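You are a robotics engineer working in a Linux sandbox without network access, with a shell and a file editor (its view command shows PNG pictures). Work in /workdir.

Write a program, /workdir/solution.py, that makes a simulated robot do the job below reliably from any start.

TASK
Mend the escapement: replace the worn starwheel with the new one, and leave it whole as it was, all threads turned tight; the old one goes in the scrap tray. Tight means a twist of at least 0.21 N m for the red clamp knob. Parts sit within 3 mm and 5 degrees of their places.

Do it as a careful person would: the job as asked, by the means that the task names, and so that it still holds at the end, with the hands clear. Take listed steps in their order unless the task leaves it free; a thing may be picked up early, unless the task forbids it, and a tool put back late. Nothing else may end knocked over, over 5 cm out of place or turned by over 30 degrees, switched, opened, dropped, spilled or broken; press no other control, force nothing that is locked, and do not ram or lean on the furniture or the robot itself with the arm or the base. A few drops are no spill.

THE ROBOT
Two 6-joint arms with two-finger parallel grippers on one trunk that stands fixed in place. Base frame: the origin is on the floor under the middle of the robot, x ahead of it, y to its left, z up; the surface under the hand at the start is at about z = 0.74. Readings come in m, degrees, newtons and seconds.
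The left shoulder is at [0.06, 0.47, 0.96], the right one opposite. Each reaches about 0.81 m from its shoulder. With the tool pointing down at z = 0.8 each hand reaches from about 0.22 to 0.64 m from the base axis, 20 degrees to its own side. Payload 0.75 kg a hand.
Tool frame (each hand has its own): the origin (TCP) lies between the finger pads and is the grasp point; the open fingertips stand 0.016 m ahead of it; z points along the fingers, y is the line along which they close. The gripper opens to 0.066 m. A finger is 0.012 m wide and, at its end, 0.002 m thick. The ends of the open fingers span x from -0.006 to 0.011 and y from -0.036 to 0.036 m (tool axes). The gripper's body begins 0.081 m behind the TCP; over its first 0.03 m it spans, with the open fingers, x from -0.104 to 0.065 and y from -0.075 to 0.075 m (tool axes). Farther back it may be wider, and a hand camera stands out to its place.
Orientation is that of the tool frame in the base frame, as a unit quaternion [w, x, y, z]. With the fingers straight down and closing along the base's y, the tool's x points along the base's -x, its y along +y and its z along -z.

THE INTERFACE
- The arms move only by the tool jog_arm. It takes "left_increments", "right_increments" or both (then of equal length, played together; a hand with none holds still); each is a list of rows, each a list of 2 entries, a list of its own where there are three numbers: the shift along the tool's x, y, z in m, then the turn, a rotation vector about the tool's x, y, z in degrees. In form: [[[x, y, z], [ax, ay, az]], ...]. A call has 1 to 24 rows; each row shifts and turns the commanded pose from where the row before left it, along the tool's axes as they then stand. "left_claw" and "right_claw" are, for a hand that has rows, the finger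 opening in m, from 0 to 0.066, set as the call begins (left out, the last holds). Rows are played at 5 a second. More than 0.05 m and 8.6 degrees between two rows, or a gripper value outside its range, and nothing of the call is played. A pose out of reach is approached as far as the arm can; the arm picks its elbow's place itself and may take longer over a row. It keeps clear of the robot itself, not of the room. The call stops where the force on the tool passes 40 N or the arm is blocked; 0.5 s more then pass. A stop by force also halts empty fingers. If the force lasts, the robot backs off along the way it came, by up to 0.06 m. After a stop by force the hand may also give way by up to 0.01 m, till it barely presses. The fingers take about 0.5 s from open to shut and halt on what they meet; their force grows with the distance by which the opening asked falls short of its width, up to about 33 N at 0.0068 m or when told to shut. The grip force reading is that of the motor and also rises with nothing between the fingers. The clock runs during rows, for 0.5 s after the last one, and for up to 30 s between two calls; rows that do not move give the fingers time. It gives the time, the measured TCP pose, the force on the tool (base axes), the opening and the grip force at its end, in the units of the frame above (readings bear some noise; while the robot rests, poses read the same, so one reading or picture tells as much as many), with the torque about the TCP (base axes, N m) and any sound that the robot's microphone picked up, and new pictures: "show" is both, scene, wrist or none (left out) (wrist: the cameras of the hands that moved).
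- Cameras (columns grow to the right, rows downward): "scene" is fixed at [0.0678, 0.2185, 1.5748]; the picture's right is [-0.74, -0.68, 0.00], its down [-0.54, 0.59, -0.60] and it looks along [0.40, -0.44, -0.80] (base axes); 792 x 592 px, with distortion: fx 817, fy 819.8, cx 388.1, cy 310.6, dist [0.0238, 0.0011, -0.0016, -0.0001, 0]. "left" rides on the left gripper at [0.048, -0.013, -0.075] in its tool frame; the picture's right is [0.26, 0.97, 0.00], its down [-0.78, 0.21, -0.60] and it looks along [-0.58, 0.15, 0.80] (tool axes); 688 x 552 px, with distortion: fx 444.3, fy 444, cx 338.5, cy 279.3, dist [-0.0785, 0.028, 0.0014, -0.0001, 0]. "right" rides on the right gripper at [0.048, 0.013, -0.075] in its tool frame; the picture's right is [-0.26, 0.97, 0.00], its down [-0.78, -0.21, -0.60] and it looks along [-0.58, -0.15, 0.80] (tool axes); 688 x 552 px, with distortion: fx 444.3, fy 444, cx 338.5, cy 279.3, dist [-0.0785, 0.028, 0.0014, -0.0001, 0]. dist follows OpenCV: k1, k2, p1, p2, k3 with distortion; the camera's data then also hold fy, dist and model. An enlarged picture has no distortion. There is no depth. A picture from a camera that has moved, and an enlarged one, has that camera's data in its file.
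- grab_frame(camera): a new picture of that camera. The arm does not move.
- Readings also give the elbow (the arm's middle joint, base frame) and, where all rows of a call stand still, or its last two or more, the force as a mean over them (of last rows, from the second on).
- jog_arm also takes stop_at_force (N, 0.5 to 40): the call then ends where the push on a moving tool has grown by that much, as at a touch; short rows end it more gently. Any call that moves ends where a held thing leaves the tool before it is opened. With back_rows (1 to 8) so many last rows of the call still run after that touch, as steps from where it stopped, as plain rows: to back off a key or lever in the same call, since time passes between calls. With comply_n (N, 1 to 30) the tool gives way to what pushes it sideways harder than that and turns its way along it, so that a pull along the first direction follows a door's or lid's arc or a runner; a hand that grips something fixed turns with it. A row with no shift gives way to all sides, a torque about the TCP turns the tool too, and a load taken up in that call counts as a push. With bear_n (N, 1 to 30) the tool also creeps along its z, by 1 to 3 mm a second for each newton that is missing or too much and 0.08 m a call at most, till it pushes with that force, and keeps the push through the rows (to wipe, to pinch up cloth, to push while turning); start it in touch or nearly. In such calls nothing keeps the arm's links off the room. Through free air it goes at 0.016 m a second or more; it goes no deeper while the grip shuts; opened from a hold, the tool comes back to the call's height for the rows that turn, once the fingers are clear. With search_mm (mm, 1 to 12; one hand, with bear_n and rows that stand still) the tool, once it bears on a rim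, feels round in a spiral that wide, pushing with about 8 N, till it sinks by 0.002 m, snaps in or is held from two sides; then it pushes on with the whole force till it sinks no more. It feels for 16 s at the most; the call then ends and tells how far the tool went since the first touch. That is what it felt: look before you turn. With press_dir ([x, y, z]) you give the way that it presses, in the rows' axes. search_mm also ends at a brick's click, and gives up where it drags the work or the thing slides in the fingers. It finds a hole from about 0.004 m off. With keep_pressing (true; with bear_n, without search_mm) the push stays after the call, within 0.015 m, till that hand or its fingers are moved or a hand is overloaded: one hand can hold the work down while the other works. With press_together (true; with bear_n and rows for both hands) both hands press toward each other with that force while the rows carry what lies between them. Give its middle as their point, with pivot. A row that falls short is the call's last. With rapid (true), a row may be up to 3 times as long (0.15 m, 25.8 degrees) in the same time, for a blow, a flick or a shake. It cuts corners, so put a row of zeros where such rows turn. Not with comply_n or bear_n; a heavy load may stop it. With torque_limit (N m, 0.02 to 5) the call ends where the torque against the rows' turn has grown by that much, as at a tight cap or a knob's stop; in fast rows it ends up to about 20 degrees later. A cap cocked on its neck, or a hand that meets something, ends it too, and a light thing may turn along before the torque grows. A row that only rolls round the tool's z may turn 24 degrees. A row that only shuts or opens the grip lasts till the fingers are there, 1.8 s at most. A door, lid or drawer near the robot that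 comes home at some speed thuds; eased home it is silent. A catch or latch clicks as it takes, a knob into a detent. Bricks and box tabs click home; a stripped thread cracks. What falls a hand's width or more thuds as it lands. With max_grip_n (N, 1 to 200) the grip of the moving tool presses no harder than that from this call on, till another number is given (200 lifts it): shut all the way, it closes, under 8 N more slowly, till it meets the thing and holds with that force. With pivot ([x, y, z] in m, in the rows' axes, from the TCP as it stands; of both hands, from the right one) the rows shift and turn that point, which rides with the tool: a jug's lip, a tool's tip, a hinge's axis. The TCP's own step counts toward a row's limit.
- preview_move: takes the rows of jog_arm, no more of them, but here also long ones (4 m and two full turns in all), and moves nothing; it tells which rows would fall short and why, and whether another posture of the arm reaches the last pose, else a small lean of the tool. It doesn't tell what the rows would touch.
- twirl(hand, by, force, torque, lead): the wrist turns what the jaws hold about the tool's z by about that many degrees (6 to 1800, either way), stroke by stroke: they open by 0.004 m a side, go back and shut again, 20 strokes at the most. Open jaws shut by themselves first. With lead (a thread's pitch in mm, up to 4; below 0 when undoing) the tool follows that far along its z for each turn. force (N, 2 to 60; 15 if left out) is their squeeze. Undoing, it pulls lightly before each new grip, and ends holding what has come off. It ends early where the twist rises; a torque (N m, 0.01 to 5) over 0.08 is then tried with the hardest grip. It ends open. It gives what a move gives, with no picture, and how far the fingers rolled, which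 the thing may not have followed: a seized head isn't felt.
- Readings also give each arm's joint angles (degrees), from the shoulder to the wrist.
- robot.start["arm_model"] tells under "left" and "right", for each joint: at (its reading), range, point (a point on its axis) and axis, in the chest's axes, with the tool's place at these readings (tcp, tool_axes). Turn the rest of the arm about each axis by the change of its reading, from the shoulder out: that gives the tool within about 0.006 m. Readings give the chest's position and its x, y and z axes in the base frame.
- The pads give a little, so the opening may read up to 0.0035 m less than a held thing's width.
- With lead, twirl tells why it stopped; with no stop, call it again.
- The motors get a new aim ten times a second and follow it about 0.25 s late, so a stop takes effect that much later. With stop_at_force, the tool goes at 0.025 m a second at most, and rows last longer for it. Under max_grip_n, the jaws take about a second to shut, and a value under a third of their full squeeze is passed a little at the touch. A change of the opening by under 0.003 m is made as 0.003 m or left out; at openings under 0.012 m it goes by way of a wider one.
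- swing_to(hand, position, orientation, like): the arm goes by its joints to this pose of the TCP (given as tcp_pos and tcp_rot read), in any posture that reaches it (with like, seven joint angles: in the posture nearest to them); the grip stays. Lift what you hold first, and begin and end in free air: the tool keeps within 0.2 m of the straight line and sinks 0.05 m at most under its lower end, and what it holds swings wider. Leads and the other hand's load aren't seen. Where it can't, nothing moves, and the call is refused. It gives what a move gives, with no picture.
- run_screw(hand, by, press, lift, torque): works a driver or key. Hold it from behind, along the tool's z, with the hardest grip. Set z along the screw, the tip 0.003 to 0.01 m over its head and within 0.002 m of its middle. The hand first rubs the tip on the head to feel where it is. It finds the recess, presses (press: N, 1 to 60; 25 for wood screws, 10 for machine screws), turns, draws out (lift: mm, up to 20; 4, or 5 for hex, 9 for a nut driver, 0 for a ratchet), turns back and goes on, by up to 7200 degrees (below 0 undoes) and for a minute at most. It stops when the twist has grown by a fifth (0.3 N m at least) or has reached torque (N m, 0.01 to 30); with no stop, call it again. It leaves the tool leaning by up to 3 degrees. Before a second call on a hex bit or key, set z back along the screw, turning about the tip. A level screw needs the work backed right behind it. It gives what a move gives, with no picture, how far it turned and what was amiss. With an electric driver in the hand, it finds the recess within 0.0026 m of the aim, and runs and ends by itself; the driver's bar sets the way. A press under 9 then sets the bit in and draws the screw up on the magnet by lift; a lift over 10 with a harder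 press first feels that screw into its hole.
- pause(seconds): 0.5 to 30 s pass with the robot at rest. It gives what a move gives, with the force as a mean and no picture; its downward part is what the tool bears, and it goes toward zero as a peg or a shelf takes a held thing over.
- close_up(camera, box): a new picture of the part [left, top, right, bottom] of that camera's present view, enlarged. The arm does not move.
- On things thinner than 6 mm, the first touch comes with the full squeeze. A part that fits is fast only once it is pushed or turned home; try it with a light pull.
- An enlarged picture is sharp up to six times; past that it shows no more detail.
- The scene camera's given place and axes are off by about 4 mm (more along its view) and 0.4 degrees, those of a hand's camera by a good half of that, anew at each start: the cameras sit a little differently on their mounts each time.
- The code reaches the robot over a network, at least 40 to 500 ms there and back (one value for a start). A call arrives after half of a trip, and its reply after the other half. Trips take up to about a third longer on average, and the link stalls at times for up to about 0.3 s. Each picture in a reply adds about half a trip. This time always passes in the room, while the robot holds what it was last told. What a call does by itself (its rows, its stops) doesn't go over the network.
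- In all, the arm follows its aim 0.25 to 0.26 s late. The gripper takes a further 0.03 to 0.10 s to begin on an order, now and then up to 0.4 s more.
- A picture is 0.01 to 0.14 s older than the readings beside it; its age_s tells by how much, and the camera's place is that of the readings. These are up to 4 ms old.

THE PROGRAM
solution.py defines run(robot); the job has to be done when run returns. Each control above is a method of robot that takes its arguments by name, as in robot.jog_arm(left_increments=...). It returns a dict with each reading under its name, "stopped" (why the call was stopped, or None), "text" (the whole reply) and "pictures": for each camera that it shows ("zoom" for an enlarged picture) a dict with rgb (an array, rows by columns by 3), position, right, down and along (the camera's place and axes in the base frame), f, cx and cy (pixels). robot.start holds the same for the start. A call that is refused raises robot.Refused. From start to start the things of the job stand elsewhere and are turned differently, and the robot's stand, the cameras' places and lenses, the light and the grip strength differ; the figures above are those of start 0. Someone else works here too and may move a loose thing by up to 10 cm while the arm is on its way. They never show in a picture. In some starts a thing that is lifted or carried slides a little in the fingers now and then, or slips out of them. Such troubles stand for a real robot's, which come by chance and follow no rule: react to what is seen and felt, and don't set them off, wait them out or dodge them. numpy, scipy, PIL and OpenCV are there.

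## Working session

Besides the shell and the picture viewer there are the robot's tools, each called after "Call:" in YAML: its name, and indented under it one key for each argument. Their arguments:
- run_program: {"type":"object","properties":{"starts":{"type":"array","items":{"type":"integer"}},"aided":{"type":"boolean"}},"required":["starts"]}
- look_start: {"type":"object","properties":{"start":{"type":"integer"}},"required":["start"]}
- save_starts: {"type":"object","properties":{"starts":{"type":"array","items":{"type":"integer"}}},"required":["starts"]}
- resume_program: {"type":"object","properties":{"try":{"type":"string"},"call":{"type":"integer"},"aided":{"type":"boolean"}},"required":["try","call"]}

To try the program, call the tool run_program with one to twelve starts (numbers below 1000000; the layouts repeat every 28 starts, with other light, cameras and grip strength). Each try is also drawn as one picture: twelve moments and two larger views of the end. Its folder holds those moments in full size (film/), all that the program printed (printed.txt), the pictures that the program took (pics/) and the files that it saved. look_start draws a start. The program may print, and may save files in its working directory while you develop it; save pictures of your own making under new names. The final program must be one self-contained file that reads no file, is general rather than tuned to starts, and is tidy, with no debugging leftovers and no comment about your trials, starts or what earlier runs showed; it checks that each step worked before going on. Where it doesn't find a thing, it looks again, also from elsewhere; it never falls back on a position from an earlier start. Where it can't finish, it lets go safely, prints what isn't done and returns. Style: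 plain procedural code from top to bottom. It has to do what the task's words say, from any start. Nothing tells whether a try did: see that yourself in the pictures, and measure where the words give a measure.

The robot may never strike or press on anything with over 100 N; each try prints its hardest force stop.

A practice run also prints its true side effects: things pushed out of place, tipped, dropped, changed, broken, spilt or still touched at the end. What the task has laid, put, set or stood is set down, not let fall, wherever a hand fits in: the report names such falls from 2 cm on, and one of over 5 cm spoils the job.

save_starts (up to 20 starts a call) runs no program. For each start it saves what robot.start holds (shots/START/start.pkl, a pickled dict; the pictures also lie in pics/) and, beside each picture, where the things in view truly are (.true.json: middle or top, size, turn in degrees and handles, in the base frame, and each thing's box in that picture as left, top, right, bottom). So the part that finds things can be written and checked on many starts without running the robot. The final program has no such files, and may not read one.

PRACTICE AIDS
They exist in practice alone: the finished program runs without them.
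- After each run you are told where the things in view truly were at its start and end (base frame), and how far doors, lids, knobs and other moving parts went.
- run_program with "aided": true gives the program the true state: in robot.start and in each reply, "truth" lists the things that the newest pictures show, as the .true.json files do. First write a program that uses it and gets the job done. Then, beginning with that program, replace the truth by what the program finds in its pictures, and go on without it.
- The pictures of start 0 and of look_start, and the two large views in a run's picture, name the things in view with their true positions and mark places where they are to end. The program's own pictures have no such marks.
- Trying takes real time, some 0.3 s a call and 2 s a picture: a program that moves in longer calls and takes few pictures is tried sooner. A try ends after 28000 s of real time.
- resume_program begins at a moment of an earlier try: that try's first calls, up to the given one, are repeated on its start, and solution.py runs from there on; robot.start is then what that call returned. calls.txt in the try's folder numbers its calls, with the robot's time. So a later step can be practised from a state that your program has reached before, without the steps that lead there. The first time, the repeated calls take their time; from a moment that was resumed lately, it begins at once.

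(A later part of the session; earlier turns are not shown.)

```bash
cd /workdir && cat src/e_look.py src/f_survey.py
```

```text
# ---------------------------------------------------------------- sighting things


TABLE, TRAY_FLOOR = 0.74, 0.744
HOUSING, KNOB, GUARD, WORN, NEW, TRAY = 'housing', 'red clamp knob', 'yellow guard', 'worn starwheel', 'new starwheel', 'scrap tray'
SEATED, ON_TABLE, IN_TRAY, ASTRAY = 'on the housing', 'on the table', 'in the tray', 'astray'
WHEEL = {'size': (0.028, 0.028, 0.030), 'area': 2e-3, 'period': 90, 'twins': (0, 45),
         'seat': shift(0, 0, 0.026), 'entry': 0.016, 'hold': (0.003, 0.008, 0.018), 'width': 0.022}
PARTS = {
    HOUSING: {'body': housing_shape(), 'size': (0.058, 0.082, 0.055)},
    KNOB: {'body': knob_shape(), 'size': (0.015, 0.015, 0.025), 'hue': (-12, 9, 0.5), 'area': 7e-4, 'period': 72, 'twins': (0, 24, 48),
           'seat': shift(0, -0.0441, 0.045), 'entry': 0.0093, 'hold': (0, 0.0047, 0.0188), 'width': 0.028},
    GUARD: {'body': guard_shape(), 'size': (0.025, 0.056, 0.011), 'hue': (37, 54, 0.58), 'area': 4.5e-3, 'period': 180, 'twins': (0,),
            'seat': shift(0, 0, 0.034), 'entry': 0.0203, 'hold': (0.002, 0.0112, 0.0055), 'width': 0.050},
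    WORN: {**WHEEL, 'body': wheel_shape(PLAIN, 5), 'hue': (20, 38, 0.33)},
    NEW: {**WHEEL, 'body': wheel_shape(GREEN, 4.17), 'hue': (120, 152, 0.38)},
    TRAY: {'body': tray_shape(), 'size': (0.060, 0.050, 0.028), 'hue': (11, 24, 0.55), 'area': 1.2e-2, 'period': 180, 'twins': (0,)}}


def seat_of(job, name):
    return job['at'][HOUSING] @ PARTS[name]['seat']


def seated(job):
    return [name for name, place in job['place'].items() if place == SEATED]


def screens(job, C, but, arm=None):
    """What may stand between a camera and a thing: the other things, and the hand's own fingers and load."""
    others = [(PARTS[name]['body'], inv(C) @ T, 0.3 * MM) for name, T in job['at'].items() if name not in (TRAY, *but)]
    if arm:
        others.append((fingers_shape(arm['gap']), inv(arm['mount']), 1 * MM))
        if arm['load'] and arm['load'] not in but:
            others.append((PARTS[arm['load']]['body'], inv(arm['mount']) @ arm['hold'], 1.5 * MM))
    return others


def calibrate(arm):
    """The camera's true place on the hand, from where it sees the fingers. A poor fit may have found only one of them."""
    pic, body, T0 = picture(arm), fingers_shape(arm['gap']), inv(arm['stated_mount'])
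    seen = fit(pic, body, inv(arm['mount']), arm['mount_doubt'])
    if seen['share'] < 0.85:
        starts = sweep(pic, body, [shift(0, 0, z * MM) @ T0 for z in range(-10, 11, 2)], (), 42)
        rival = best(fit(pic, body, T0, MOUNT_DOUBT, start=start) for start in starts)
        if rival['count'] > 1.1 * seen['count']:
            seen = rival
    note('   mount', arm['hand'], tw(arm['stated_mount'] @ seen['pose']), seen['share'], seen['count'])  # DEV
    if seen['share'] > 0.65:
        arm['mount'], arm['mount_doubt'] = inv(seen['pose']), seen['doubt'] + spread([0.3] * 3, [0.02] * 3)


def sensitivity(arm, W):
    """How the arm's errors show in the pose at which its camera sees a thing at W."""
    J = np.c_[forward(arm, arm['q'] + arm['error'][:6])[1], np.eye(6)[:, :3]]
    return -np.vstack([W[:3, :3].T @ (J[:3] + np.cross(J[3:].T, W[:3, 3] - tool(arm)[:3, 3]).T), W[:3, :3].T @ J[3:]])


def arm_doubt(arm, W):
    H = sensitivity(arm, W)
    return H @ arm['error_doubt'] @ H.T


def learn(arm, W, doubt, seen):
    """Put the arm's errors right by a sighting of a thing that was expected at W."""
    gain = arm['error_doubt'] @ sensitivity(arm, W).T @ np.linalg.inv(doubt)
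    for _ in range(2):
        arm['error'] += gain @ to_twist(inv(W) @ camera(arm) @ seen['pose'])
    arm['error_doubt'] = arm['error_doubt'] - gain @ (doubt - seen['doubt']) @ gain.T


def pixels(pic, T, length):
    return min(110, length * pic['f'] / max(T[2, 3], 0.08))


def whole_shape(job, names):
    return joined(PARTS[HOUSING]['body'], *[placed(PARTS[name]['body'], inv(job['at'][HOUSING]) @ job['at'][name]) for name in names])


def best(fits):
    return max(fits, key=lambda seen: seen['count'])


def sight_housing(job, arm, but=None):
    """The housing is fixed to the table, so each sight of it tells where the hand truly is.
    Its many parallel edges can be mistaken for one another, so a poor fit is tried against others beside it."""
    W, pic, C = job['at'][HOUSING], picture(arm), camera(arm)
    arm['error_doubt'] += np.diag(np.r_[[0.1 * DEG] * 6, [0.3 * MM] * 3] ** 2)
    fast = [name for name in seated(job) if name not in (KNOB, but)]
    body, others, T0 = whole_shape(job, fast), screens(job, C, [HOUSING, *fast], arm), inv(C) @ W
    doubt = arm_doubt(arm, W) + spread([0.02] * 3, [0.02] * 3)
    seen = fit(pic, body, T0, doubt, others)
    if seen['share'] < 0.85 or seen['count'] < 170:
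        wide = 4 * doubt + spread([3] * 3, [0] * 3)
        swept = sweep(pic, body, turned(T0, (-4, 0, 4)), others, pixels(pic, T0, 0.005 + 3 * np.sqrt(np.trace(doubt[:2, :2]))))[0]
        rival = best([fit(pic, body, T0, wide, others, swept, WIDE)] +
                     [fit(pic, body, T0, wide, others, T0 @ shift(0, y * MM, 0)) for y in (-9, -4.5, 4.5, 9)])
        if rival['count'] > max(1.25 * seen['count'] + 10, 80) and rival['share'] > 0.6:
            note('   JUMP', seen['share'], seen['count'])  # DEV
            arm['error_doubt'] = 4 * arm['error_doubt'] + np.diag([0] * 6 + [(3 * MM) ** 2] * 3)
            seen, doubt = rival, wide
    good = seen['share'] > 0.6 and seen['count'] > 35
    log(arm, HOUSING, seen, tw(inv(T0) @ seen['pose']), good)  # DEV
    if good:
        learn(arm, W, doubt, seen)
    return good


def fit_part(pic, name, T0, doubt, others, span=0):
    """The best fit of a part near a pose, in any of the turns that look nearly alike; a span (m) widens the search."""
    part, starts = PARTS[name], turned(T0, PARTS[name]['twins'])
    if span:
        starts = [sweep(pic, part['body'], turned(T, (-12, -6, 0, 6, 12)), others, pixels(pic, T0, span))[0] for T in starts]
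    return best(fit(pic, part['body'], T0 @ turn('z', twin), doubt, others, start, WIDE if span else NARROW) for twin, start in zip(part['twins'], starts))


def sight(job, arm, name):
    """Find a standing part in the hand camera's picture, near where it was. What stands level also tells how the hand leans."""
    pic, C, W, place = picture(arm), camera(arm), job['at'][name], job['place'][name]
    pegged = place == SEATED and name != KNOB
    own = {SEATED: spread([0.5, 0.5, 0.3], [0.2, 0.2, 1.5]) if pegged else spread([0.7, 0.7, 2], [0.3, 0.3, 20]),
           ASTRAY: spread([4] * 3, [5] * 3)}.get(place, spread([8, 8, 0.3], [0.3, 0.3, 10]))
    others, doubt = screens(job, C, [name], arm), arm_doubt(arm, W) + own
    seen = fit(pic, PARTS[name]['body'], inv(C) @ W, doubt, others) if pegged else fit_part(pic, name, inv(C) @ W, doubt, others)
    if seen['share'] < 0.7 and not pegged:
        seen = best([seen, fit_part(pic, name, inv(C) @ W, doubt, others, 0.005 if place == SEATED else 0.025)])
    good = seen['share'] > 0.5 and seen['count'] > 30
    log(arm, name, seen, tw(inv(W) @ C @ seen['pose']), good)  # DEV
    if good and place in (ON_TABLE, IN_TRAY):
        learn(arm, level(C @ seen['pose'], W[2, 3]), doubt, seen)
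        job['at'][name] = level(camera(arm) @ seen['pose'], W[2, 3])
    elif good and pegged:
        job['at'][name] = level(W @ from_twist(own @ np.linalg.solve(doubt, to_twist(inv(W) @ C @ seen['pose']))), W[2, 3])
    elif good:
        T = C @ seen['pose']
        job['at'][name] = T if place == ASTRAY else level(T, T[2, 3])
    return good


def sight_load(job, arm):
    """How the held part sits in the fingers; it may have slid toward their tips."""
    name, pic, to_camera = arm['load'], picture(arm), inv(arm['mount'])
    body, others, doubt = PARTS[name]['body'], screens(job, camera(arm), [name], arm), spread([2, 2, 2], [2, 2, 4])
    seen = fit(pic, body, to_camera @ arm['hold'], doubt, others)
    if seen['share'] < 0.7:
        seen = best([seen] + [fit(pic, body, to_camera @ shift(0, 0, z * MM) @ arm['hold'], 4 * doubt, others, reaches=WIDE) for z in range(-6, 16, 3)])
    if seen['share'] < 0.5:
        seen = best([seen, fit_part(pic, name, to_camera @ arm['hold'], 9 * doubt, others, 0.009)])
    good = seen['share'] > 0.45 and seen['count'] > 35
    log(arm, 'held ' + name, seen, tw(inv(to_camera @ arm['hold']) @ seen['pose']), good)  # DEV
    if good:
        arm['hold'] = arm['mount'] @ seen['pose']
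    return good

# ---------------------------------------------------------------- getting about and finding things


CELL = 0.0025
GRID = np.stack(np.meshgrid(np.arange(0.1, 0.7, CELL), np.arange(-0.45, 0.5, CELL), TABLE, indexing='ij'), -1)[:, :, 0]


def gap_to(job, name, points):
    """The distance from points to a thing's footprint, seen from above."""
    size, p = np.array(PARTS[name]['size'][:2]), np.abs(carry(inv(level(job['at'][name], TABLE)), points)[..., :2])
    return np.linalg.norm(p, axis=-1) - size[0] if size[0] == size[1] else np.linalg.norm((p - size).clip(0), axis=-1)


def span_of(name, W):
    """The lowest and the highest that a thing reaches."""
    heights = carry(W, PARTS[name]['body']['edges'][:, :3])[:, 2]
    return heights.min(), heights.max()


def part_pose(arm):
    return tool(arm) @ arm['hold']


def travel(arm, goal):
    if not move(arm, goal) or np.linalg.norm((tool(arm) - goal)[:3, 3]) > 0.04:
        raise Setback(f"the {arm['hand']} hand met something on its way")


def go(job, arm, goal):
    """Up, across and down: over everything on the way, and no higher than that needs."""
    here, load = tool(arm), arm['load']
    if np.linalg.norm((goal - here)[:2, 3]) > 0.015 or np.linalg.norm(way_to(here, goal)[3:]) > 20 * DEG:
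        path = np.linspace(here[:3, 3], goal[:3, 3], 20)
        width, hang = 0.07, 0.03
        if load:
            width, hang = PARTS[load]['size'][1] + 0.02, max(T[2, 3] - span_of(load, T @ arm['hold'])[0] for T in (here, goal))
        tops = [span_of(name, T)[1] for name, T in job['at'].items() if gap_to(job, name, path).min() < width]
        height = max([TABLE + 0.025, *tops]) + hang + 0.014
        for via in (here, goal):
            if via[2, 3] < height - 0.003:
                travel(arm, raised(via, height - via[2, 3]))
            elif via is goal and here[2, 3] > goal[2, 3] + 0.05:
                travel(arm, raised(via, 0.03))
    travel(arm, goal)


def park(job, arm):
    if not arm['parked']:
        go(job, arm, hand_pose((0.25, 0.34 * arm['side'], TABLE + 0.25), -50 * arm['side']))
        arm['parked'] = True


def call_in(job, arm):
    """One hand works at a time; the other waits aside."""
    park(job, job['arms'][arm is job['arms'][0]])
    arm['parked'] = False


def scene_view(job):
    for arm in job['arms']:
        park(job, arm)
    return dict(job['robot'].grab_frame(camera='scene')['pictures']['scene']), job['scene'], None


def hand_view(job, arm, T):
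    call_in(job, arm)
    go(job, arm, T)
    grip(arm, OPEN, show='wrist')
    calibrate(arm)
    if HOUSING in job['at'] and sight_housing(job, arm):
        map_table(job, picture(arm), camera(arm))
    return picture(arm), camera(arm), arm


def take_bearings(job, arm):
    """Before a hand goes near anything, full views of the housing tell it where it truly is."""
    if not arm['placed']:
        point = job['at'][HOUSING][:3, 3]
        back = max(0.05, np.linalg.norm((point - arm['point'][1])[:2]) - 0.55)
        for height in (0.16, 0.11):
            hand_view(job, arm, hand_pose((*point[:2], TABLE + height), bearing(arm, point)) @ shift(back, 0, 0))
        arm['placed'] = True


def near_views(job, point):
    """Pictures from above a point, each with its camera's pose and its arm."""
    for arm in sorted(job['arms'], key=lambda arm: (arm['parked'], -arm['side'] * point[1])):
        for by, height in ((0, 0.12), (60, 0.11), (-60, 0.11), (0, 0.19)):
            T = hand_pose((*point[:2], TABLE + height), bearing(arm, point) + by) @ shift(0.2 * height, 0, 0)
            if strain(arm, raised(T, -0.03)) < 12:
                take_bearings(job, arm)
                yield hand_view(job, arm, T)


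def wide_views(job):
    """Pictures of the whole table: the fixed camera's, then the hands' from high above."""
    yield scene_view(job)
    for x, y, yaw in ((0.28, 0.06, -10), (0.28, 0.24, -10), (0.42, 0.2, -90)):
        for arm in job['arms']:
            yield hand_view(job, arm, hand_pose((x, y * arm['side'], TABLE + 0.22), yaw * arm['side'], -8))


def candidates(job, name, pic, C, z):
    """The places of the patches of a thing's colour, those nearest to its last place first."""
    part, near = PARTS[name], job['at'].get(name, job['at'].get(HOUSING, shift(0.4, 0, 0)))[:3, 3]
    places = [p for p, area in patches(pic, C, part['hue'], z + part['size'][2] / 2) if 0.15 < area / part['area'] < 2.5 and np.linalg.norm((p - near)[:2]) < 0.45]
    return [shift(p[0], p[1], z) for p in sorted(places, key=lambda p: np.linalg.norm((p - near)[:2]))[:4]]


def find_housing(job, first):
    body = joined(PARTS[HOUSING]['body'], *[placed(PARTS[name]['body'], PARTS[name]['seat']) for name in seated(job)])
    for pic, C, arm in chain([(first, job['scene'], None)], wide_views(job)):
        for W in candidates(job, GUARD, pic, C, TABLE + 0.04):
            T0, others = inv(C) @ level(W, TABLE), screens(job, C, [], arm)
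            T0 = sweep(pic, body, turned(T0, range(0, 360, 6)), others, pixels(pic, T0, 0.035))[0]
            seen = fit(pic, body, T0, spread([15] * 3, [4, 4, 6] if arm else [0.5, 0.5, 6]), others)
            note('   find housing', tw(C @ seen['pose']), seen['share'], seen['count'])  # DEV
            if seen['share'] > 0.45 and seen['count'] > 150:
                W = job['at'][HOUSING] = level(C @ seen['pose'], TABLE)
                job['at'].update({name: seat_of(job, name) for name in seated(job)})
                if not arm:
                    job['scene'] = shift(*(W - C @ seen['pose'])[:3, 3]) @ C
                return
    raise RuntimeError('the escapement was not found')


def supported(job, name, W):
    """Whether a part could truly lie at W, within reach: its picture on the leaflet could not."""
    under = [span_of(other, T)[1] for other, T in job['at'].items() if other != name and gap_to(job, other, W[:3, 3]) < PARTS[name]['size'][1]]
    reach = min(np.linalg.norm((W[:3, 3] - arm['point'][1])[:2]) for arm in job['arms'])
    return -0.006 < span_of(name, W)[0] - TABLE < max([TABLE, *under]) - TABLE + 0.006 and reach < REACH + 0.04


def spot(job, name, pic, C, arm):
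    """Look for a thing at every patch of its colour; note where it is, and what it rests on."""
    part, others, finds = PARTS[name], screens(job, C, [name], arm), []
    loose = arm and name != TRAY
    for z in (TABLE, TABLE + 0.035) if loose else (TABLE,):
        for W in candidates(job, name, pic, C, z):
            if z == TABLE or gap_to(job, HOUSING, W[:3, 3]) < 0.02:
                poses = turned(inv(C) @ W, np.arange(0, part['period'] / len(part['twins']), 6))
                T0 = sweep(pic, part['body'], poses, others, pixels(pic, poses[0], 0.004 + 0.5 * part['size'][1]))[0]
                finds.append(fit_part(pic, name, T0, spread([15] * 3, [12] * 3) if loose else spread([8, 8, 6], [2, 2, 10]), others, 0.004 if loose else 0))
                note('   spot', name, tw(C @ finds[-1]['pose']), finds[-1]['share'], finds[-1]['count'])  # DEV
    finds = [seen for seen in finds if seen['share'] > 0.6 and seen['count'] > 50 and (not loose or supported(job, name, C @ seen['pose']))]
    if not finds:
        return False
    W = C @ best(finds)['pose']
    if name in job['at']:
        off = yaw_of(W) - yaw_of(job['at'][name])
        W = W @ turn('z', wrapped(off, part['period']) - off)
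    job['at'][name], job['place'][name] = resting(job, name, W) if loose else (level(W, TABLE), ON_TABLE)
    return True


def resting(job, name, W):
    """What a part at this pose rests on, and its pose made true to that."""
    off = to_twist(inv(seat_of(job, name)) @ W)
    if tilt_of(W) < 4 and np.hypot(*off[:2]) < 0.002 and -0.002 < off[2] < (0.009 if name == KNOB else 0.002):
        return level(W, W[2, 3] - off[2] * (name != KNOB)), SEATED
    if tilt_of(W) < 4 and W[2, 3] < TRAY_FLOOR + 0.005 and TRAY in job['at'] and gap_to(job, TRAY, W[:3, 3]) == 0:
        return level(W, TRAY_FLOOR), IN_TRAY
    if tilt_of(W) < 3 and abs(W[2, 3] - TABLE) < 0.003:
        return level(W, TABLE), ON_TABLE
    return W, ASTRAY


def find(job, name):
    views = [near_views(job, job['at'][name][:3, 3])] if name in job['at'] else []
    if not any(spot(job, name, *view) for group in views + [wide_views(job)] for view in group):
        raise RuntimeError(f'the {name} was not found')


def map_table(job, pic, C):
    """Mark the cells in which a picture shows the plain table top that surrounds the housing."""
    X = carry(inv(C), GRID.reshape(-1, 3))
    uv = project(pic, X).reshape(*GRID.shape[:2], 2).astype(np.float32)
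    _, saturation, bright = cv2.split(cv2.remap(colours(pic), uv, None, cv2.INTER_NEAREST))
    bright = cv2.GaussianBlur(bright, (0, 0), 0.8)
    ring = (np.abs(gap_to(job, HOUSING, GRID) - 0.04) < 0.02) & (saturation < 0.15) & (bright > 0.6)
    if ring.sum() > 300:
        bright /= np.median(bright[ring])
        even = cv2.morphologyEx(bright, cv2.MORPH_GRADIENT, np.ones((3, 3))) < 0.1
        plain = even & (saturation < 0.15) & (np.abs(bright - 1) < 0.3) & (X[:, 2] > 0.05).reshape(even.shape)
        labels = cv2.connectedComponents(plain.astype(np.uint8), connectivity=4)[1]
        touching = np.bincount(labels[ring & plain], minlength=labels.max() + 1) > 40
        job['table'] |= cv2.morphologyEx(touching[labels].astype(np.uint8), cv2.MORPH_CLOSE, np.ones((5, 5))) > 0


def look_round(job, pic):
    """The fixed camera tells where the table is bare, and whether something on it has been moved."""
    map_table(job, pic, job['scene'])
    for name in [name for name, place in job['place'].items() if place == ON_TABLE]:
        last = job['at'].get(name)
        if spot(job, name, pic, job['scene'], None) and last is not None and not 0.015 < np.linalg.norm((job['at'][name] - last)[:2, 3]) < 0.2:
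            job['at'][name] = last


def free_spots(job, name):
    """Level poses on the bare table with room for a part and the fingers, the handiest first. The way there had better not lead over small parts."""
    W, size = job['at'][HOUSING], PARTS[name]['size']
    room = cv2.distanceTransform(job['table'].astype(np.uint8), cv2.DIST_L2, 5) * CELL + 0.008
    handy = np.linalg.norm(GRID - W[:3, 3], axis=-1) + 0.6 * (GRID[..., 0] - W[0, 3] + 0.05).clip(0) + 3 * (STAND + 0.115 - GRID[..., 0]).clip(0)
    for other in [other for other in job['at'] if other != name]:
        room = np.minimum(room, gap_to(job, other, GRID) - 0.006)
        if other != HOUSING and job['place'][other] != SEATED:
            passing = np.min([gap_to(job, other, GRID + s * (W[:3, 3] - GRID)) for s in np.linspace(0, 0.8, 8)], 0)
            handy += 2 * (size[1] - passing).clip(0)
    spots = []
    for yaw in (0, 90, -90) if name == GUARD else (0,):
        along = np.round((W @ turn('z', yaw))[:2, 1] * (size[1] - size[0]) / CELL).astype(int)
        spare = np.min([np.roll(room, k * along, (0, 1)) for k in (-1, 0, 1)], 0) - size[0] - 0.016
        cost = handy - 3 * spare.clip(None, 0.015) + abs(yaw) / 3000
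        fits, facing = spare[::4, ::4] > 0, turn('z', yaw_of(W) + yaw)
        spots += [(c, shift(*p) @ facing) for c, p in zip(cost[::4, ::4][fits], GRID[::4, ::4][fits])]
    return [T for _, T in sorted(spots, key=lambda item: item[0])]
```

```bash
cd /workdir && cat src/g_hands.py
```

```text
# ---------------------------------------------------------------- handling


def opening_for(name):
    return min(OPEN, PARTS[name]['width'] + 0.015)


def holding(arm, name):
    return abs(arm['gap'] - PARTS[name]['width'] + 0.001) < 0.003 and not arm['slipped']


def grasp_pose(name, W, yaw, lean):
    x, z, height = PARTS[name]['hold']
    tipped = from_twist(np.r_[carry(W, [0, 0, height + 0.1 * MM * abs(lean)]), unit(np.cross((0, 0, 1), W[:3, 2])) * tilt_of(W) * DEG])
    return tipped @ hand_pose((0, 0, 0), yaw, lean) @ shift(-x, 0, -z)


def crowding(job, name, T):
    """How many points of the open hand touch the table or come within 2 mm of another thing's side."""
    half = opening_for(name) / 2
    corners = [(x, side * (half + y), z) for side in (1, -1) for x in (-0.03, 0, 0.03) for y, z in ((0.045, -0.04), (0.042, -0.081))]
    corners += [(x, y, -0.081) for x in (-0.104, 0.065) for y in (-0.075, 0, 0.075)]
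    points = carry(raised(T, 0.0015), np.vstack([fingers_shape(2 * half)['edges'][::6, :3], corners]))
    near = points[:, 2] < TABLE + 0.002
    for other, W in job['at'].items():
        if other != name and (other != TRAY or gap_to(job, TRAY, T[:3, 3]) > 0):
            P = carry(inv(W), points)
            near |= np.any([(P @ planes[:, :3].T < planes[:, 3] + 0.002).all(1) for planes in PARTS[other]['body']['solids']], 0)
    return near.sum()


def grasps(job, name, W, crowded=True):
    """The ways to take a part at W: their cost, arm, yaw and lean, and the tool's pose on the part. Only a wheel is readily taken aslant."""
    ways, wheel = [], name in (WORN, NEW)
    for arm in job['arms']:
        ahead = bearing(arm, W[:3, 3]) // 15 * 15
        for yaw in yaw_of(W) + np.array([90, -90]) if name == GUARD else ahead + np.arange(-75, 91, 15):
            failures = sum(hand == arm['hand'] and abs(wrapped(yaw - tried)) < 20 for hand, tried in job['tried'])
            for lean in (0, 5, 10, 15, -12) if wheel else (0, 12, -12):
                T = grasp_pose(name, W, yaw, lean)
                cost = strain(arm, T) + 2 * failures + (0 if wheel else abs(lean))
                if cost < np.inf:
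                    ways.append({'cost': cost + (2 * crowding(job, name, T) if crowded else 0), 'arm': arm, 'yaw': yaw, 'lean': lean, 'on': inv(W) @ T})
    return ways


def easiest(ways, goals=None):
    """The cost of the easiest grasp, with that of the easiest goal for it, and that grasp."""
    costs = [way['cost'] + (strain(way['arm'], np.array(goals) @ way['on']).min() if goals else 0) for way in ways]
    return min(zip(costs, ways), key=lambda item: item[0], default=(np.inf, None))


def take_hold(job, arm, name, yaw, lean):
    """Come down on a part in steps, looking at each, and shut the fingers on it."""
    take_bearings(job, arm)
    call_in(job, arm)
    job['tried'].append((arm['hand'], yaw))
    first, place = job['at'][name], job['place'][name]

    def goal(height):
        W = job['at'][name]
        return grasp_pose(name, W, yaw + wrapped(yaw_of(W) - yaw_of(first)) * (name == GUARD), lean) @ shift(0, 0, -height)
    go(job, arm, raised(goal(0), 0.06))
    grip(arm, opening_for(name), show='wrist')
    calibrate(arm)
    for height in (0.035, 0.022, 0, None):
        anchored = sight_housing(job, arm)
        if not sight(job, arm, name) and not (anchored and place == SEATED and name != KNOB):
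            raise Setback(f'the {name} is not where it was')
        if np.linalg.norm((job['at'][name] - first)[:2, 3]) > 0.03:
            raise Setback(f'the {name} has been moved')
        if height is not None:
            settle(arm, goal(height), 2 * MM if height else 1 * MM)
    note('   grasp miss', way_to(tool(arm), goal(0))[:3] / MM)  # DEV
    if np.linalg.norm((tool(arm) - goal(0))[:3, 3]) > 0.004:
        raise Setback(f'the fingers did not get round the {name}')
    shut_on(job, arm, name)
    job['tried'].clear()


def shut_on(job, arm, name):
    grip(arm, 0)
    say(arm, '   gripped')  # DEV
    if not holding(arm, name):
        raise Setback(f'the fingers missed the {name}')
    arm['hold'] = inv(tool(arm)) @ job['at'][name]
    arm['hold'][1, 3] -= carry(arm['hold'], [0, 0, PARTS[name]['hold'][2]])[1]


def lift(job, arm, name):
    by = 0.012 + (PARTS[name]['entry'] if job['place'][name] == SEATED and name != KNOB else 0)
    arm['load'], start = name, tool(arm)
    del job['at'][name], job['place'][name]
    for height in (0.4 * by, by):
        move(arm, raised(start, height), pace=0.006, free=False)
        say(arm, '   lifted')  # DEV
    look_at_both(job, arm)


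def look_at_both(job, arm):
    """Where the hand is and how its load sits; False if the load is felt but not seen."""
    sight_housing(job, arm)
    if not holding(arm, arm['load']):
        raise Setback(f"the {arm['load']} is no longer in the fingers")
    return sight_load(job, arm)


def lower(arm, goal):
    """Down past a pose until something bears the load; gives how far above the pose that was."""
    for past in (0.004, 0.008, 0.012, 0.016):
        move(arm, raised(goal, -past), pace=0.006, free=False)
        above = tool(arm)[2, 3] - goal[2, 3]
        note('      lower', past, way_to(tool(arm), goal)[:3] / MM, arm['reply'][arm['hand'] + '_force'])  # DEV
        if above + past > 0.003:
            break
    relax(arm)
    return above


def let_go(job, arm, name, W, place):
    job['at'][name], job['place'][name], arm['load'] = W, place, None
    grip(arm, opening_for(name))
    move(arm, tool(arm) @ shift(0, 0, -0.035), pace=0.012, show='wrist')
    sight_housing(job, arm, but=name)
    if not sight(job, arm, name):
        raise Setback(f'the {name} is not seen {place}')


def nearest_goal(arm, goals):
    costs = strain(arm, np.array(goals) @ inv(arm['hold']))
    if costs.min() == np.inf:
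        raise Setback(f"the {arm['load']} is held so that its place is out of reach")
    return goals[costs.argmin()]


def over_tray(job, arm, W):
    """Look at the tray before going into it; gives W moved to its middle."""
    for height in (0.05, 0.09, 0.09):
        go(job, arm, raised(W @ inv(arm['hold']), height) @ shift(0.3 * height, 0, 0))
        seen = sight(job, arm, TRAY)
        if not seen:
            spot(job, TRAY, picture(arm), camera(arm), arm)
        W = shift(*(job['at'][TRAY] - W)[:2, 3], 0) @ W
        if seen:
            return W
    raise Setback(f'the {TRAY} is not where it was')


def set_down(job, arm, W, place):
    if place == IN_TRAY:
        W = over_tray(job, arm, W)
    go(job, arm, raised(W @ inv(arm['hold']), 0.025))
    seen = look_at_both(job, arm)
    settle(arm, raised(W @ inv(arm['hold']), 0.010), 3 * MM)
    if lower(arm, W @ inv(arm['hold'])) > 0.009 and seen:
        job['table'] &= np.linalg.norm(GRID - W[:3, 3], axis=-1) > 0.03
        raise Setback(f"something is in the way under the {arm['load']}")
    let_go(job, arm, arm['load'], level(part_pose(arm), W[2, 3]), place)


def aim_for(arm, W):
    """The tool's pose that brings the held part to W. The knob is turned by the wrist, so there the hand stays plumb."""
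    T = W @ inv(arm['hold'])
    if arm['load'] == KNOB:
        T = hand_pose(T[:3, 3], yaw_of(T @ DOWN))
        T = shift(*(W - T @ arm['hold'])[:3, 3]) @ T
    return T


def off_seat(arm, seat):
    """How far the held part's holes are beside their pegs, and how high it is above its seat."""
    miss = to_twist(inv(seat) @ part_pose(arm))
    lever = {KNOB: 0, GUARD: 0.044}.get(arm['load'], 0.006)
    return np.hypot(abs(miss[0]) + lever * abs(miss[5]), miss[1]), miss[2]


def look_closely(job, arm):
    if not look_at_both(job, arm):
        raise Setback(f"the {arm['load']} is not seen well enough in the fingers")


def insert(job, arm, seat):
    """Hover over the pegs until the camera shows the holes in line, then go down; where it lands on them, aim off against its drift."""
    name, entry, drift = arm['load'], PARTS[arm['load']]['entry'], np.zeros(2)
    go(job, arm, aim_for(arm, raised(seat, entry + 0.014)))
    look_closely(job, arm)
    for beside in np.array([(0, 0), (0, 0), (0, 0), (0.7, 0), (-0.7, 0), (0, 0.7), (0, -0.7)]) * MM:
        aim = seat @ shift(*beside - drift, 0)
        for _ in range(4):
            settle(arm, aim_for(arm, raised(aim, entry + 0.004)), 0.7 * MM)
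            look_closely(job, arm)
            note('   hover', np.array(off_seat(arm, aim)) / MM, tw(inv(seat) @ part_pose(arm)))  # DEV
            if off_seat(arm, aim)[0] < 0.7 * MM:
                break
        for height in np.arange(entry + 0.001, -0.007, -0.003):
            move(arm, aim_for(arm, raised(aim, height)), pace=0.003, free=False, wiggle=1)
            note('      down', height / MM, tw(inv(seat) @ part_pose(arm)), arm['reply'][arm['hand'] + '_force'])  # DEV
            if off_seat(arm, seat)[1] - height > 0.0045:
                break
        look_closely(job, arm)
        note('   stopped', tw(inv(seat) @ part_pose(arm)))  # DEV
        home = off_seat(arm, seat)[1] < (entry - 0.001 if name == KNOB else 0.0015)
        drift = (drift + 0.7 * ((inv(seat) @ part_pose(arm))[:2, 3] - beside)).clip(-1.5 * MM, 1.5 * MM)
        relax(arm)
        if home:
            return
        move(arm, raised(tool(arm), entry + 0.004 - off_seat(arm, seat)[1]), pace=0.004, free=False)
    raise Setback(f'the {name} does not go home')
```

```bash
cd /workdir && cat src/h_task.py src/dev_hooks.py dev/t_drop.py dev/build.py dev/ed.py
```

```text
# ---------------------------------------------------------------- the job


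STROKE = 160
FIRM, ENOUGH = 0.38, 0.30


def regrip_knob(job, arm, to):
    relax(arm)
    grip(arm, opening_for(KNOB))
    roll(arm, to, show='wrist')
    sight_housing(job, arm)
    if not sight(job, arm, KNOB):
        raise Setback(f'the {KNOB} is not seen on its stud')
    note('   knob height', (job['at'][KNOB] - seat_of(job, KNOB))[:3, 3] / MM)  # DEV
    settle(arm, grasp_pose(KNOB, job['at'][KNOB], yaw_of(tool(arm) @ DOWN), 0), 1 * MM)
    shut_on(job, arm, KNOB)


def knob_height(job):
    return job['at'][KNOB][2, 3] - seat_of(job, KNOB)[2, 3]


def comes_off(arm):
    start = tool(arm)
    move(arm, raised(start, 0.006), pace=0.003, free=False)
    note('   rise', (tool(arm) - start)[:3, 3] / MM, arm['reply'][arm['hand'] + '_force'])  # DEV
    return tool(arm)[2, 3] - start[2, 3] > 0.0012


def unscrew(job, arm):
    for _ in range(14):
        roll(arm, STROKE)
        if knob_height(job) > 0.003 and comes_off(arm):
            return
        regrip_knob(job, arm, -STROKE)
    raise Setback(f'the {KNOB} does not come off')


def twist_on(arm):
    return arm['reply'][arm['hand'] + '_wrist_torque'][2]


def tighten(arm):
    """Turn on in short steps while reading the twist; gives the most that it reached."""
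    peak, loaded = 0, 0
    while peak < FIRM and loaded < 40 and roll_of(arm) > -STROKE:
        slack = twist_on(arm) < 0.1
        play(arm, turned(arm['aim'], [3, 6] if slack and peak < 0.1 else [2]), still=2)
        peak, loaded = max(peak, twist_on(arm)), loaded + (not slack)
        note('      twist', roll_of(arm), twist_on(arm), arm['gap'])  # DEV
    return peak


def bear_down(arm, z):
    """Until its thread has caught, the knob is pressed lightly on the stud; z is the hand's height when it last rested there."""
    move(arm, raised(tool(arm), z - tool(arm)[2, 3] - 0.003), pace=0.003, free=False)


def screw_home(job, arm):
    """Stroke by stroke, the camera following the knob down its thread, until it is tight on the guard."""
    for stroke in range(14):
        height, z = knob_height(job), tool(arm)[2, 3]
        if stroke > 3 and height > 0.0055:
            break
        if height > 0.005:
            bear_down(arm, z)
        free = roll(arm, -STROKE, 6 if height < 0.0016 else 23, torque_limit=0.15)
        say(arm, '   stroke')  # DEV
        if tool(arm)[2, 3] > z + 0.001:
            bear_down(arm, z)
        peak = 0 if free else tighten(arm)
        if peak > ENOUGH:
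            let_go(job, arm, KNOB, raised(seat_of(job, KNOB), max(0, height - 0.0005)), SEATED)
            note('   TIGHT', peak, knob_height(job) / MM)  # DEV
            job['tight'] = knob_height(job) < 0.0015
            if job['tight']:
                return print(f'The {KNOB} was turned tight with {peak:.2f} N m.')
            take_hold(job, arm, KNOB, bearing(arm, job['at'][KNOB][:3, 3]), 0)
            break
        regrip_knob(job, arm, STROKE)
    unscrew(job, arm)
    lift(job, arm, KNOB)
    raise Setback(f'the {KNOB} did not run down its thread')


def goals_for(job, name, place):
    if place == IN_TRAY:
        return turned(level(job['at'][TRAY], TRAY_FLOOR), range(0, 360, 15))
    return turned(seat_of(job, name), range(0, 360, {NEW: 90, GUARD: 360, KNOB: 15}[name]))


def onward(job, name, W, goals, crowded=True):
    """The easiest way from W straight to a goal. The knob goes on its stud only in a plumb hand."""
    return easiest([way for way in grasps(job, name, W, crowded) if name != KNOB or way['lean'] == 0], goals)


def least_cost(job, name, ways, goals):
    return easiest(ways)[0] + (easiest(grasps(job, name, goals[0], False))[0] if goals else 0)


def way_by_table(job, name, ways, goals=None):
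    """The handiest free spot of the table that one of the grasps reaches with ease, and from which the goals can be reached.
    Gives the cost of the whole way, the grasp and the poses at that spot."""
    least, found = least_cost(job, name, ways, goals), (np.inf, None, None)
    for W in free_spots(job, name):
        poses = turned(W, [0] if name == GUARD else range(0, 360, 15))
        cost, way = easiest(ways, poses)
        if goals and cost < found[0] - 1:
            cost += onward(job, name, W, goals, False)[0]
        if cost < found[0] - 1:
            found = cost, way, poses
        if cost < least + (5 if goals else 3):
            break
    return found


def set_aside(job, arm):
    name = arm['load']
    move(arm, raised(tool(arm), 0.02), pace=0.006, free=False)
    _, way, poses = way_by_table(job, name, [{'cost': 0, 'arm': arm, 'on': inv(arm['hold'])}])
    if not way:
        raise RuntimeError(f'there is no room within reach for the {name}')
    set_down(job, arm, nearest_goal(arm, poses), ON_TABLE)


def plan(job, name, place):
    """A grasp, its goals and their place: the part's own, or a spot of the table if no hand reaches both ends with ease."""
    W = job['at'][name]
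    ways, goals = grasps(job, name, W), None if place == ON_TABLE else goals_for(job, name, place)
    cost, way = onward(job, name, W, goals) if goals else (np.inf, None)
    if cost < least_cost(job, name, ways, goals) + 7:
        return way, goals, place
    for _ in chain([None], wide_views(job) if ways else []):
        detour, first, poses = way_by_table(job, name, ways, goals)
        if way or first:
            return (way, goals, place) if cost < detour + 4 else (first, poses, ON_TABLE)
    raise RuntimeError(f'no way within reach was found for the {name}')


def transfer(job, name, place):
    look_round(job, scene_view(job)[0])
    for lost in [other for other in job['place'] if other not in job['at']]:
        find(job, lost)
    way, goals, reached = plan(job, name, place)
    arm = way['arm']
    note('PLAN', name, reached, arm['hand'], way['yaw'], way['lean'], tw(goals[0]))  # DEV
    take_hold(job, arm, name, way['yaw'], way['lean'])
    if name == KNOB and job['place'][KNOB] == SEATED:
        if place == SEATED:
            return screw_home(job, arm)
        job['tight'] = False
        unscrew(job, arm)
    lift(job, arm, name)
    check(job, name + ' held')  # DEV
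    W = nearest_goal(arm, goals)
    if reached != SEATED:
        return set_down(job, arm, W, reached)
    insert(job, arm, W)
    check(job, name + ' in')  # DEV
    W = level(part_pose(arm), part_pose(arm)[2, 3] if name == KNOB else W[2, 3])
    if name != KNOB:
        return let_go(job, arm, name, W, SEATED)
    job['at'][KNOB], job['place'][KNOB], arm['load'] = W, SEATED, None
    screw_home(job, arm)


def recover(job, name):
    """After a setback: empty the fingers, draw them clear, and find the part again."""
    for arm in job['arms']:
        if arm['load'] and holding(arm, arm['load']):
            set_aside(job, arm)
        elif not arm['parked']:
            if arm['load']:
                job['at'][arm['load']], job['place'][arm['load']] = part_pose(arm), ASTRAY
            arm['load'], arm['slipped'], arm['placed'] = None, False, False
            grip(arm, min(OPEN, arm['gap'] + 0.014))
            move(arm, raised(tool(arm), 0.04), pace=0.012)
            find(job, name)


def done(job, name, place):
    return job['place'].get(name) == place and ((name, place) != (KNOB, SEATED) or job['tight'])


def bring(job, name, place):
    shaken = False
    for _ in range(12):
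        try:
            if shaken:
                recover(job, name)
                shaken = False
                check(job, 'recovered')  # DEV
            if not done(job, name, place):
                transfer(job, name, place)
                check(job, name + ' ' + job['place'][name])  # DEV
            if done(job, name, place):
                return
        except Setback as setback:
            print(f'Trying again: {setback}.')
            check(job, 'setback')  # DEV
            shaken = True
    raise RuntimeError(f'the {name} could not be put {place}')


def inspect(job):
    unseen = [NEW, GUARD, KNOB]
    for _, _, arm in near_views(job, job['at'][HOUSING][:3, 3]):
        unseen = [name for name in unseen if not sight(job, arm, name)]
        if not unseen:
            return
    raise RuntimeError(f"the {' and the '.join(unseen)} could not be seen in place")


def withdraw(job, arm):
    """Whatever is still held is lowered until it rests; then the hand opens and goes aside."""
    if arm['load'] and holding(arm, arm['load']):
        drop = span_of(arm['load'], part_pose(arm))[0] - TABLE + 0.008
        move(arm, raised(tool(arm), -drop), pace=0.005, free=False, stop_at_force=15)
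    arm['load'] = None
    if not arm['parked']:
        grip(arm, min(OPEN, arm['gap'] + 0.014))
        move(arm, raised(tool(arm), 0.03), pace=0.012)
        park(job, arm)


STEPS = [(KNOB, ON_TABLE), (GUARD, ON_TABLE), (WORN, IN_TRAY), (NEW, SEATED), (GUARD, SEATED), (KNOB, SEATED)]


def run(robot):
    job = {'robot': robot, 'arms': [make_arm(robot, hand) for hand in ('left', 'right')], 'at': {}, 'tried': [], 'tight': True,
           'place': {KNOB: SEATED, GUARD: SEATED, WORN: SEATED, NEW: ON_TABLE, TRAY: ON_TABLE},
           'scene': stated_pose(robot.start['pictures']['scene']), 'table': np.zeros(GRID.shape[:2], bool)}
    begin(job)  # DEV
    try:
        first = dict(robot.start['pictures']['scene'])
        find_housing(job, first)
        look_round(job, first)
        for name, place in STEPS:
            bring(job, name, place)
        inspect(job)
        print('The escapement is mended.')
    except (Setback, RuntimeError, robot.Refused) as trouble:
        print(f'Stopped: {trouble}.')
        for name, place in STEPS[2:]:
            if not done(job, name, place):
                print(f"Not done: the {name} is not {'tight ' * (name == KNOB)}{place}.")
    for arm in sorted(job['arms'], key=lambda arm: arm['parked']):
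        try:
            withdraw(job, arm)
        except (Setback, robot.Refused) as trouble:
            print(f"The {arm['hand']} hand could not be taken aside: {trouble}.")
    finish(job)  # DEV

import pickle
np.set_printoptions(precision=2, suppress=True, linewidth=200, legacy='1.25')
LOG, CALLS, COUNT = [], [], [0]
import builtins
NOTES = None
def jot(*a): builtins.print(*a, file=NOTES, flush=True)
def print(*a): jot(*a); builtins.print(*a)
def note(*a): jot(*[round(float(x), 3) if isinstance(x, float) else x for x in a])
def remark(arm):
    r = arm['reply']; h = arm['hand']
    CALLS.append({'hand': h, 'time': r['time'], 'q': arm['q'].copy(), 'aim': arm.get('dev_aim'), 'force': r[h + '_force'], 'torque': r[h + '_wrist_torque'], 'gap': arm['gap'], 'load': arm['load'], 'stopped': r['stopped'], 'truth': r.get('truth')})
    extra = [l for l in r['text'].split('\n') if l and not l.startswith(('left', 'right', 'chest', 'time', 'picture', 'Picture', 'stopped', 'truth', 'stops so far'))]
    extra += [l[:200] for l in r['text'].split('\n') if 'out of reach' in l]
    if extra or r['stopped']: jot('   !!', r['time'], h, r['stopped'], extra)
def tw(T):
    v = to_twist(T); return np.round(np.r_[v[:3] * 1000, np.degrees(v[3:])], 2)
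def say(arm, tag):
    r = arm['reply']; h = arm['hand']
    jot(tag, 't', r['time'], 'tool', tool(arm)[:3, 3] * 1000, 'J', r[h + '_joint angles'], 'F', r[h + '_force'], r[h + '_wrist_torque'], 'gap', r[h + '_finger_gap'], r[h + '_grip_force'])
def log(arm, name, seen, change, good):
    jot('   see', arm['reply']['time'], name, change, round(seen['share'], 2), seen['count'], '' if good else 'BAD')
    LOG.append({'hand': arm['hand'], 'time': arm['reply']['time'], 'name': name, 'seen': seen, 'q': arm['q'].copy(), 'gap': arm['gap'], 'mount': arm['mount'].copy(), 'good': good,
                'position': list(arm['pic']['position']), 'age': arm['pic']['age_s'], 'load': arm['load'], 'hold': arm.get('hold'), 'at': dict(JOB['at']), 'camera': camera(arm)})
class Counted:
    def __init__(self, robot): self.robot, self.start, self.Refused = robot, robot.start, robot.Refused
    def __getattr__(self, name):
        def call(**k):
            COUNT[0] += 1
            return getattr(self.robot, name)(**k)
        return call
def begin(job):
    global JOB, NOTES
    NOTES = open('notes.txt', 'w')
    JOB = job
    job['robot'] = Counted(job['robot'])
    for arm in job['arms']: arm['robot'] = job['robot']
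def state_of(job):
    s = {k: v for k, v in job.items() if k not in ('robot', 'arms')}
    s['arms'] = [{k: v for k, v in a.items() if k not in ('robot', 'pic', 'reply')} for a in job['arms']]
    return s
def check(job, tag):
    jot('=====', tag, 'call', COUNT[0], ' '.join(f"{n.split()[0]}:{T[0,3]*1000:.0f},{T[1,3]*1000:.0f},{T[2,3]*1000:.0f},{yaw_of(T):.0f}" for n, T in job['at'].items()))
    pickle.dump(state_of(job), open(f'state_{COUNT[0]}.pkl', 'wb'))
    finish(job)
def finish(job):
    pickle.dump({'log': LOG, 'calls': CALLS, 'state': state_of(job)}, open('log.pkl', 'wb'))
def zoom(job, arm, P, half):
    pic = picture(arm); u, v = project(pic, carry(inv(camera(arm)), [P]))[0]
    u = int(np.clip(u, half * 1.25, 688 - half * 1.25)); v = int(np.clip(v, half, 552 - half))
    job['robot'].close_up(camera=arm['hand'], box=[int(u - half * 1.25), v - half, int(u + half * 1.25), v + half])
DROPS = {GUARD: 4}
_travel = travel
RNG = [None]
def travel(arm, goal):
    name, here = arm['load'], tool(arm)
    if RNG[0] is None: RNG[0] = np.random.default_rng(int(abs(JOB['at'][HOUSING][0, 3]) * 1e7))
    if name and DROPS.get(name, 0) > 0 and np.linalg.norm((goal - here)[:2, 3]) > 0.03:
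        DROPS[name] -= 1
        s = RNG[0].uniform(0.0, 0.85)
        way = way_to(here, goal)
        def at(s): return pose_of(here[:3, 3] + way[:3] * s, cv2.Rodrigues(way[3:] * s)[0] @ here[:3, :3])
        move(arm, at(s))
        note('DROP', name, s, tw(part_pose(arm)))
        try: move(arm, at(min(1, s + 0.3)), claw=opening_for(name))
        except Setback: pass
        grip(arm, 0)
        arm['slipped'] = True
        raise Setback(f'test drop of the {name}')
    _travel(arm, goal)
import sys, glob
# build.py [final] [task file]
final = 'final' in sys.argv
task = [a for a in sys.argv[1:] if a.endswith('.py')]
files = sorted(f for f in glob.glob('/workdir/src/[a-z]_*.py'))
text = ''.join(open(f).read() for f in files)
if final:
    text = ''.join(l for l in text.splitlines(True) if not l.rstrip().endswith('# DEV'))
else:
    text += open('/workdir/src/dev_hooks.py').read() + ''.join('\n' + open(t).read() for t in task)
state = [a for a in sys.argv[1:] if a.endswith('.pkl')]
if state:
    import base64, zlib
    text += f'''
import base64, zlib
def restore(robot):
    job = pickle.loads(zlib.decompress(base64.b64decode({base64.b64encode(zlib.compress(open(state[0], "rb").read()))!r})))
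    job['robot'] = robot; begin(job); COUNT[0] = {int(state[0].split('_')[-1][:-4])}
    for arm in job['arms']:
        if arm['hand'] + '_tcp_pos' in robot.start: take_reading(arm, robot.start)
        else: take_reading(arm, job['robot'].pause(seconds=0.5))
    return job
'''
open('/workdir/solution.py', 'w').write(text)
compile(text, 'solution.py', 'exec')
print(len(text.splitlines()), 'lines')
def sub(path, old, new, count=1):
    path='/workdir/src/'+path
    s=open(path).read(); assert old in s, (path, old); open(path,'w').write(s.replace(old,new,count))
```

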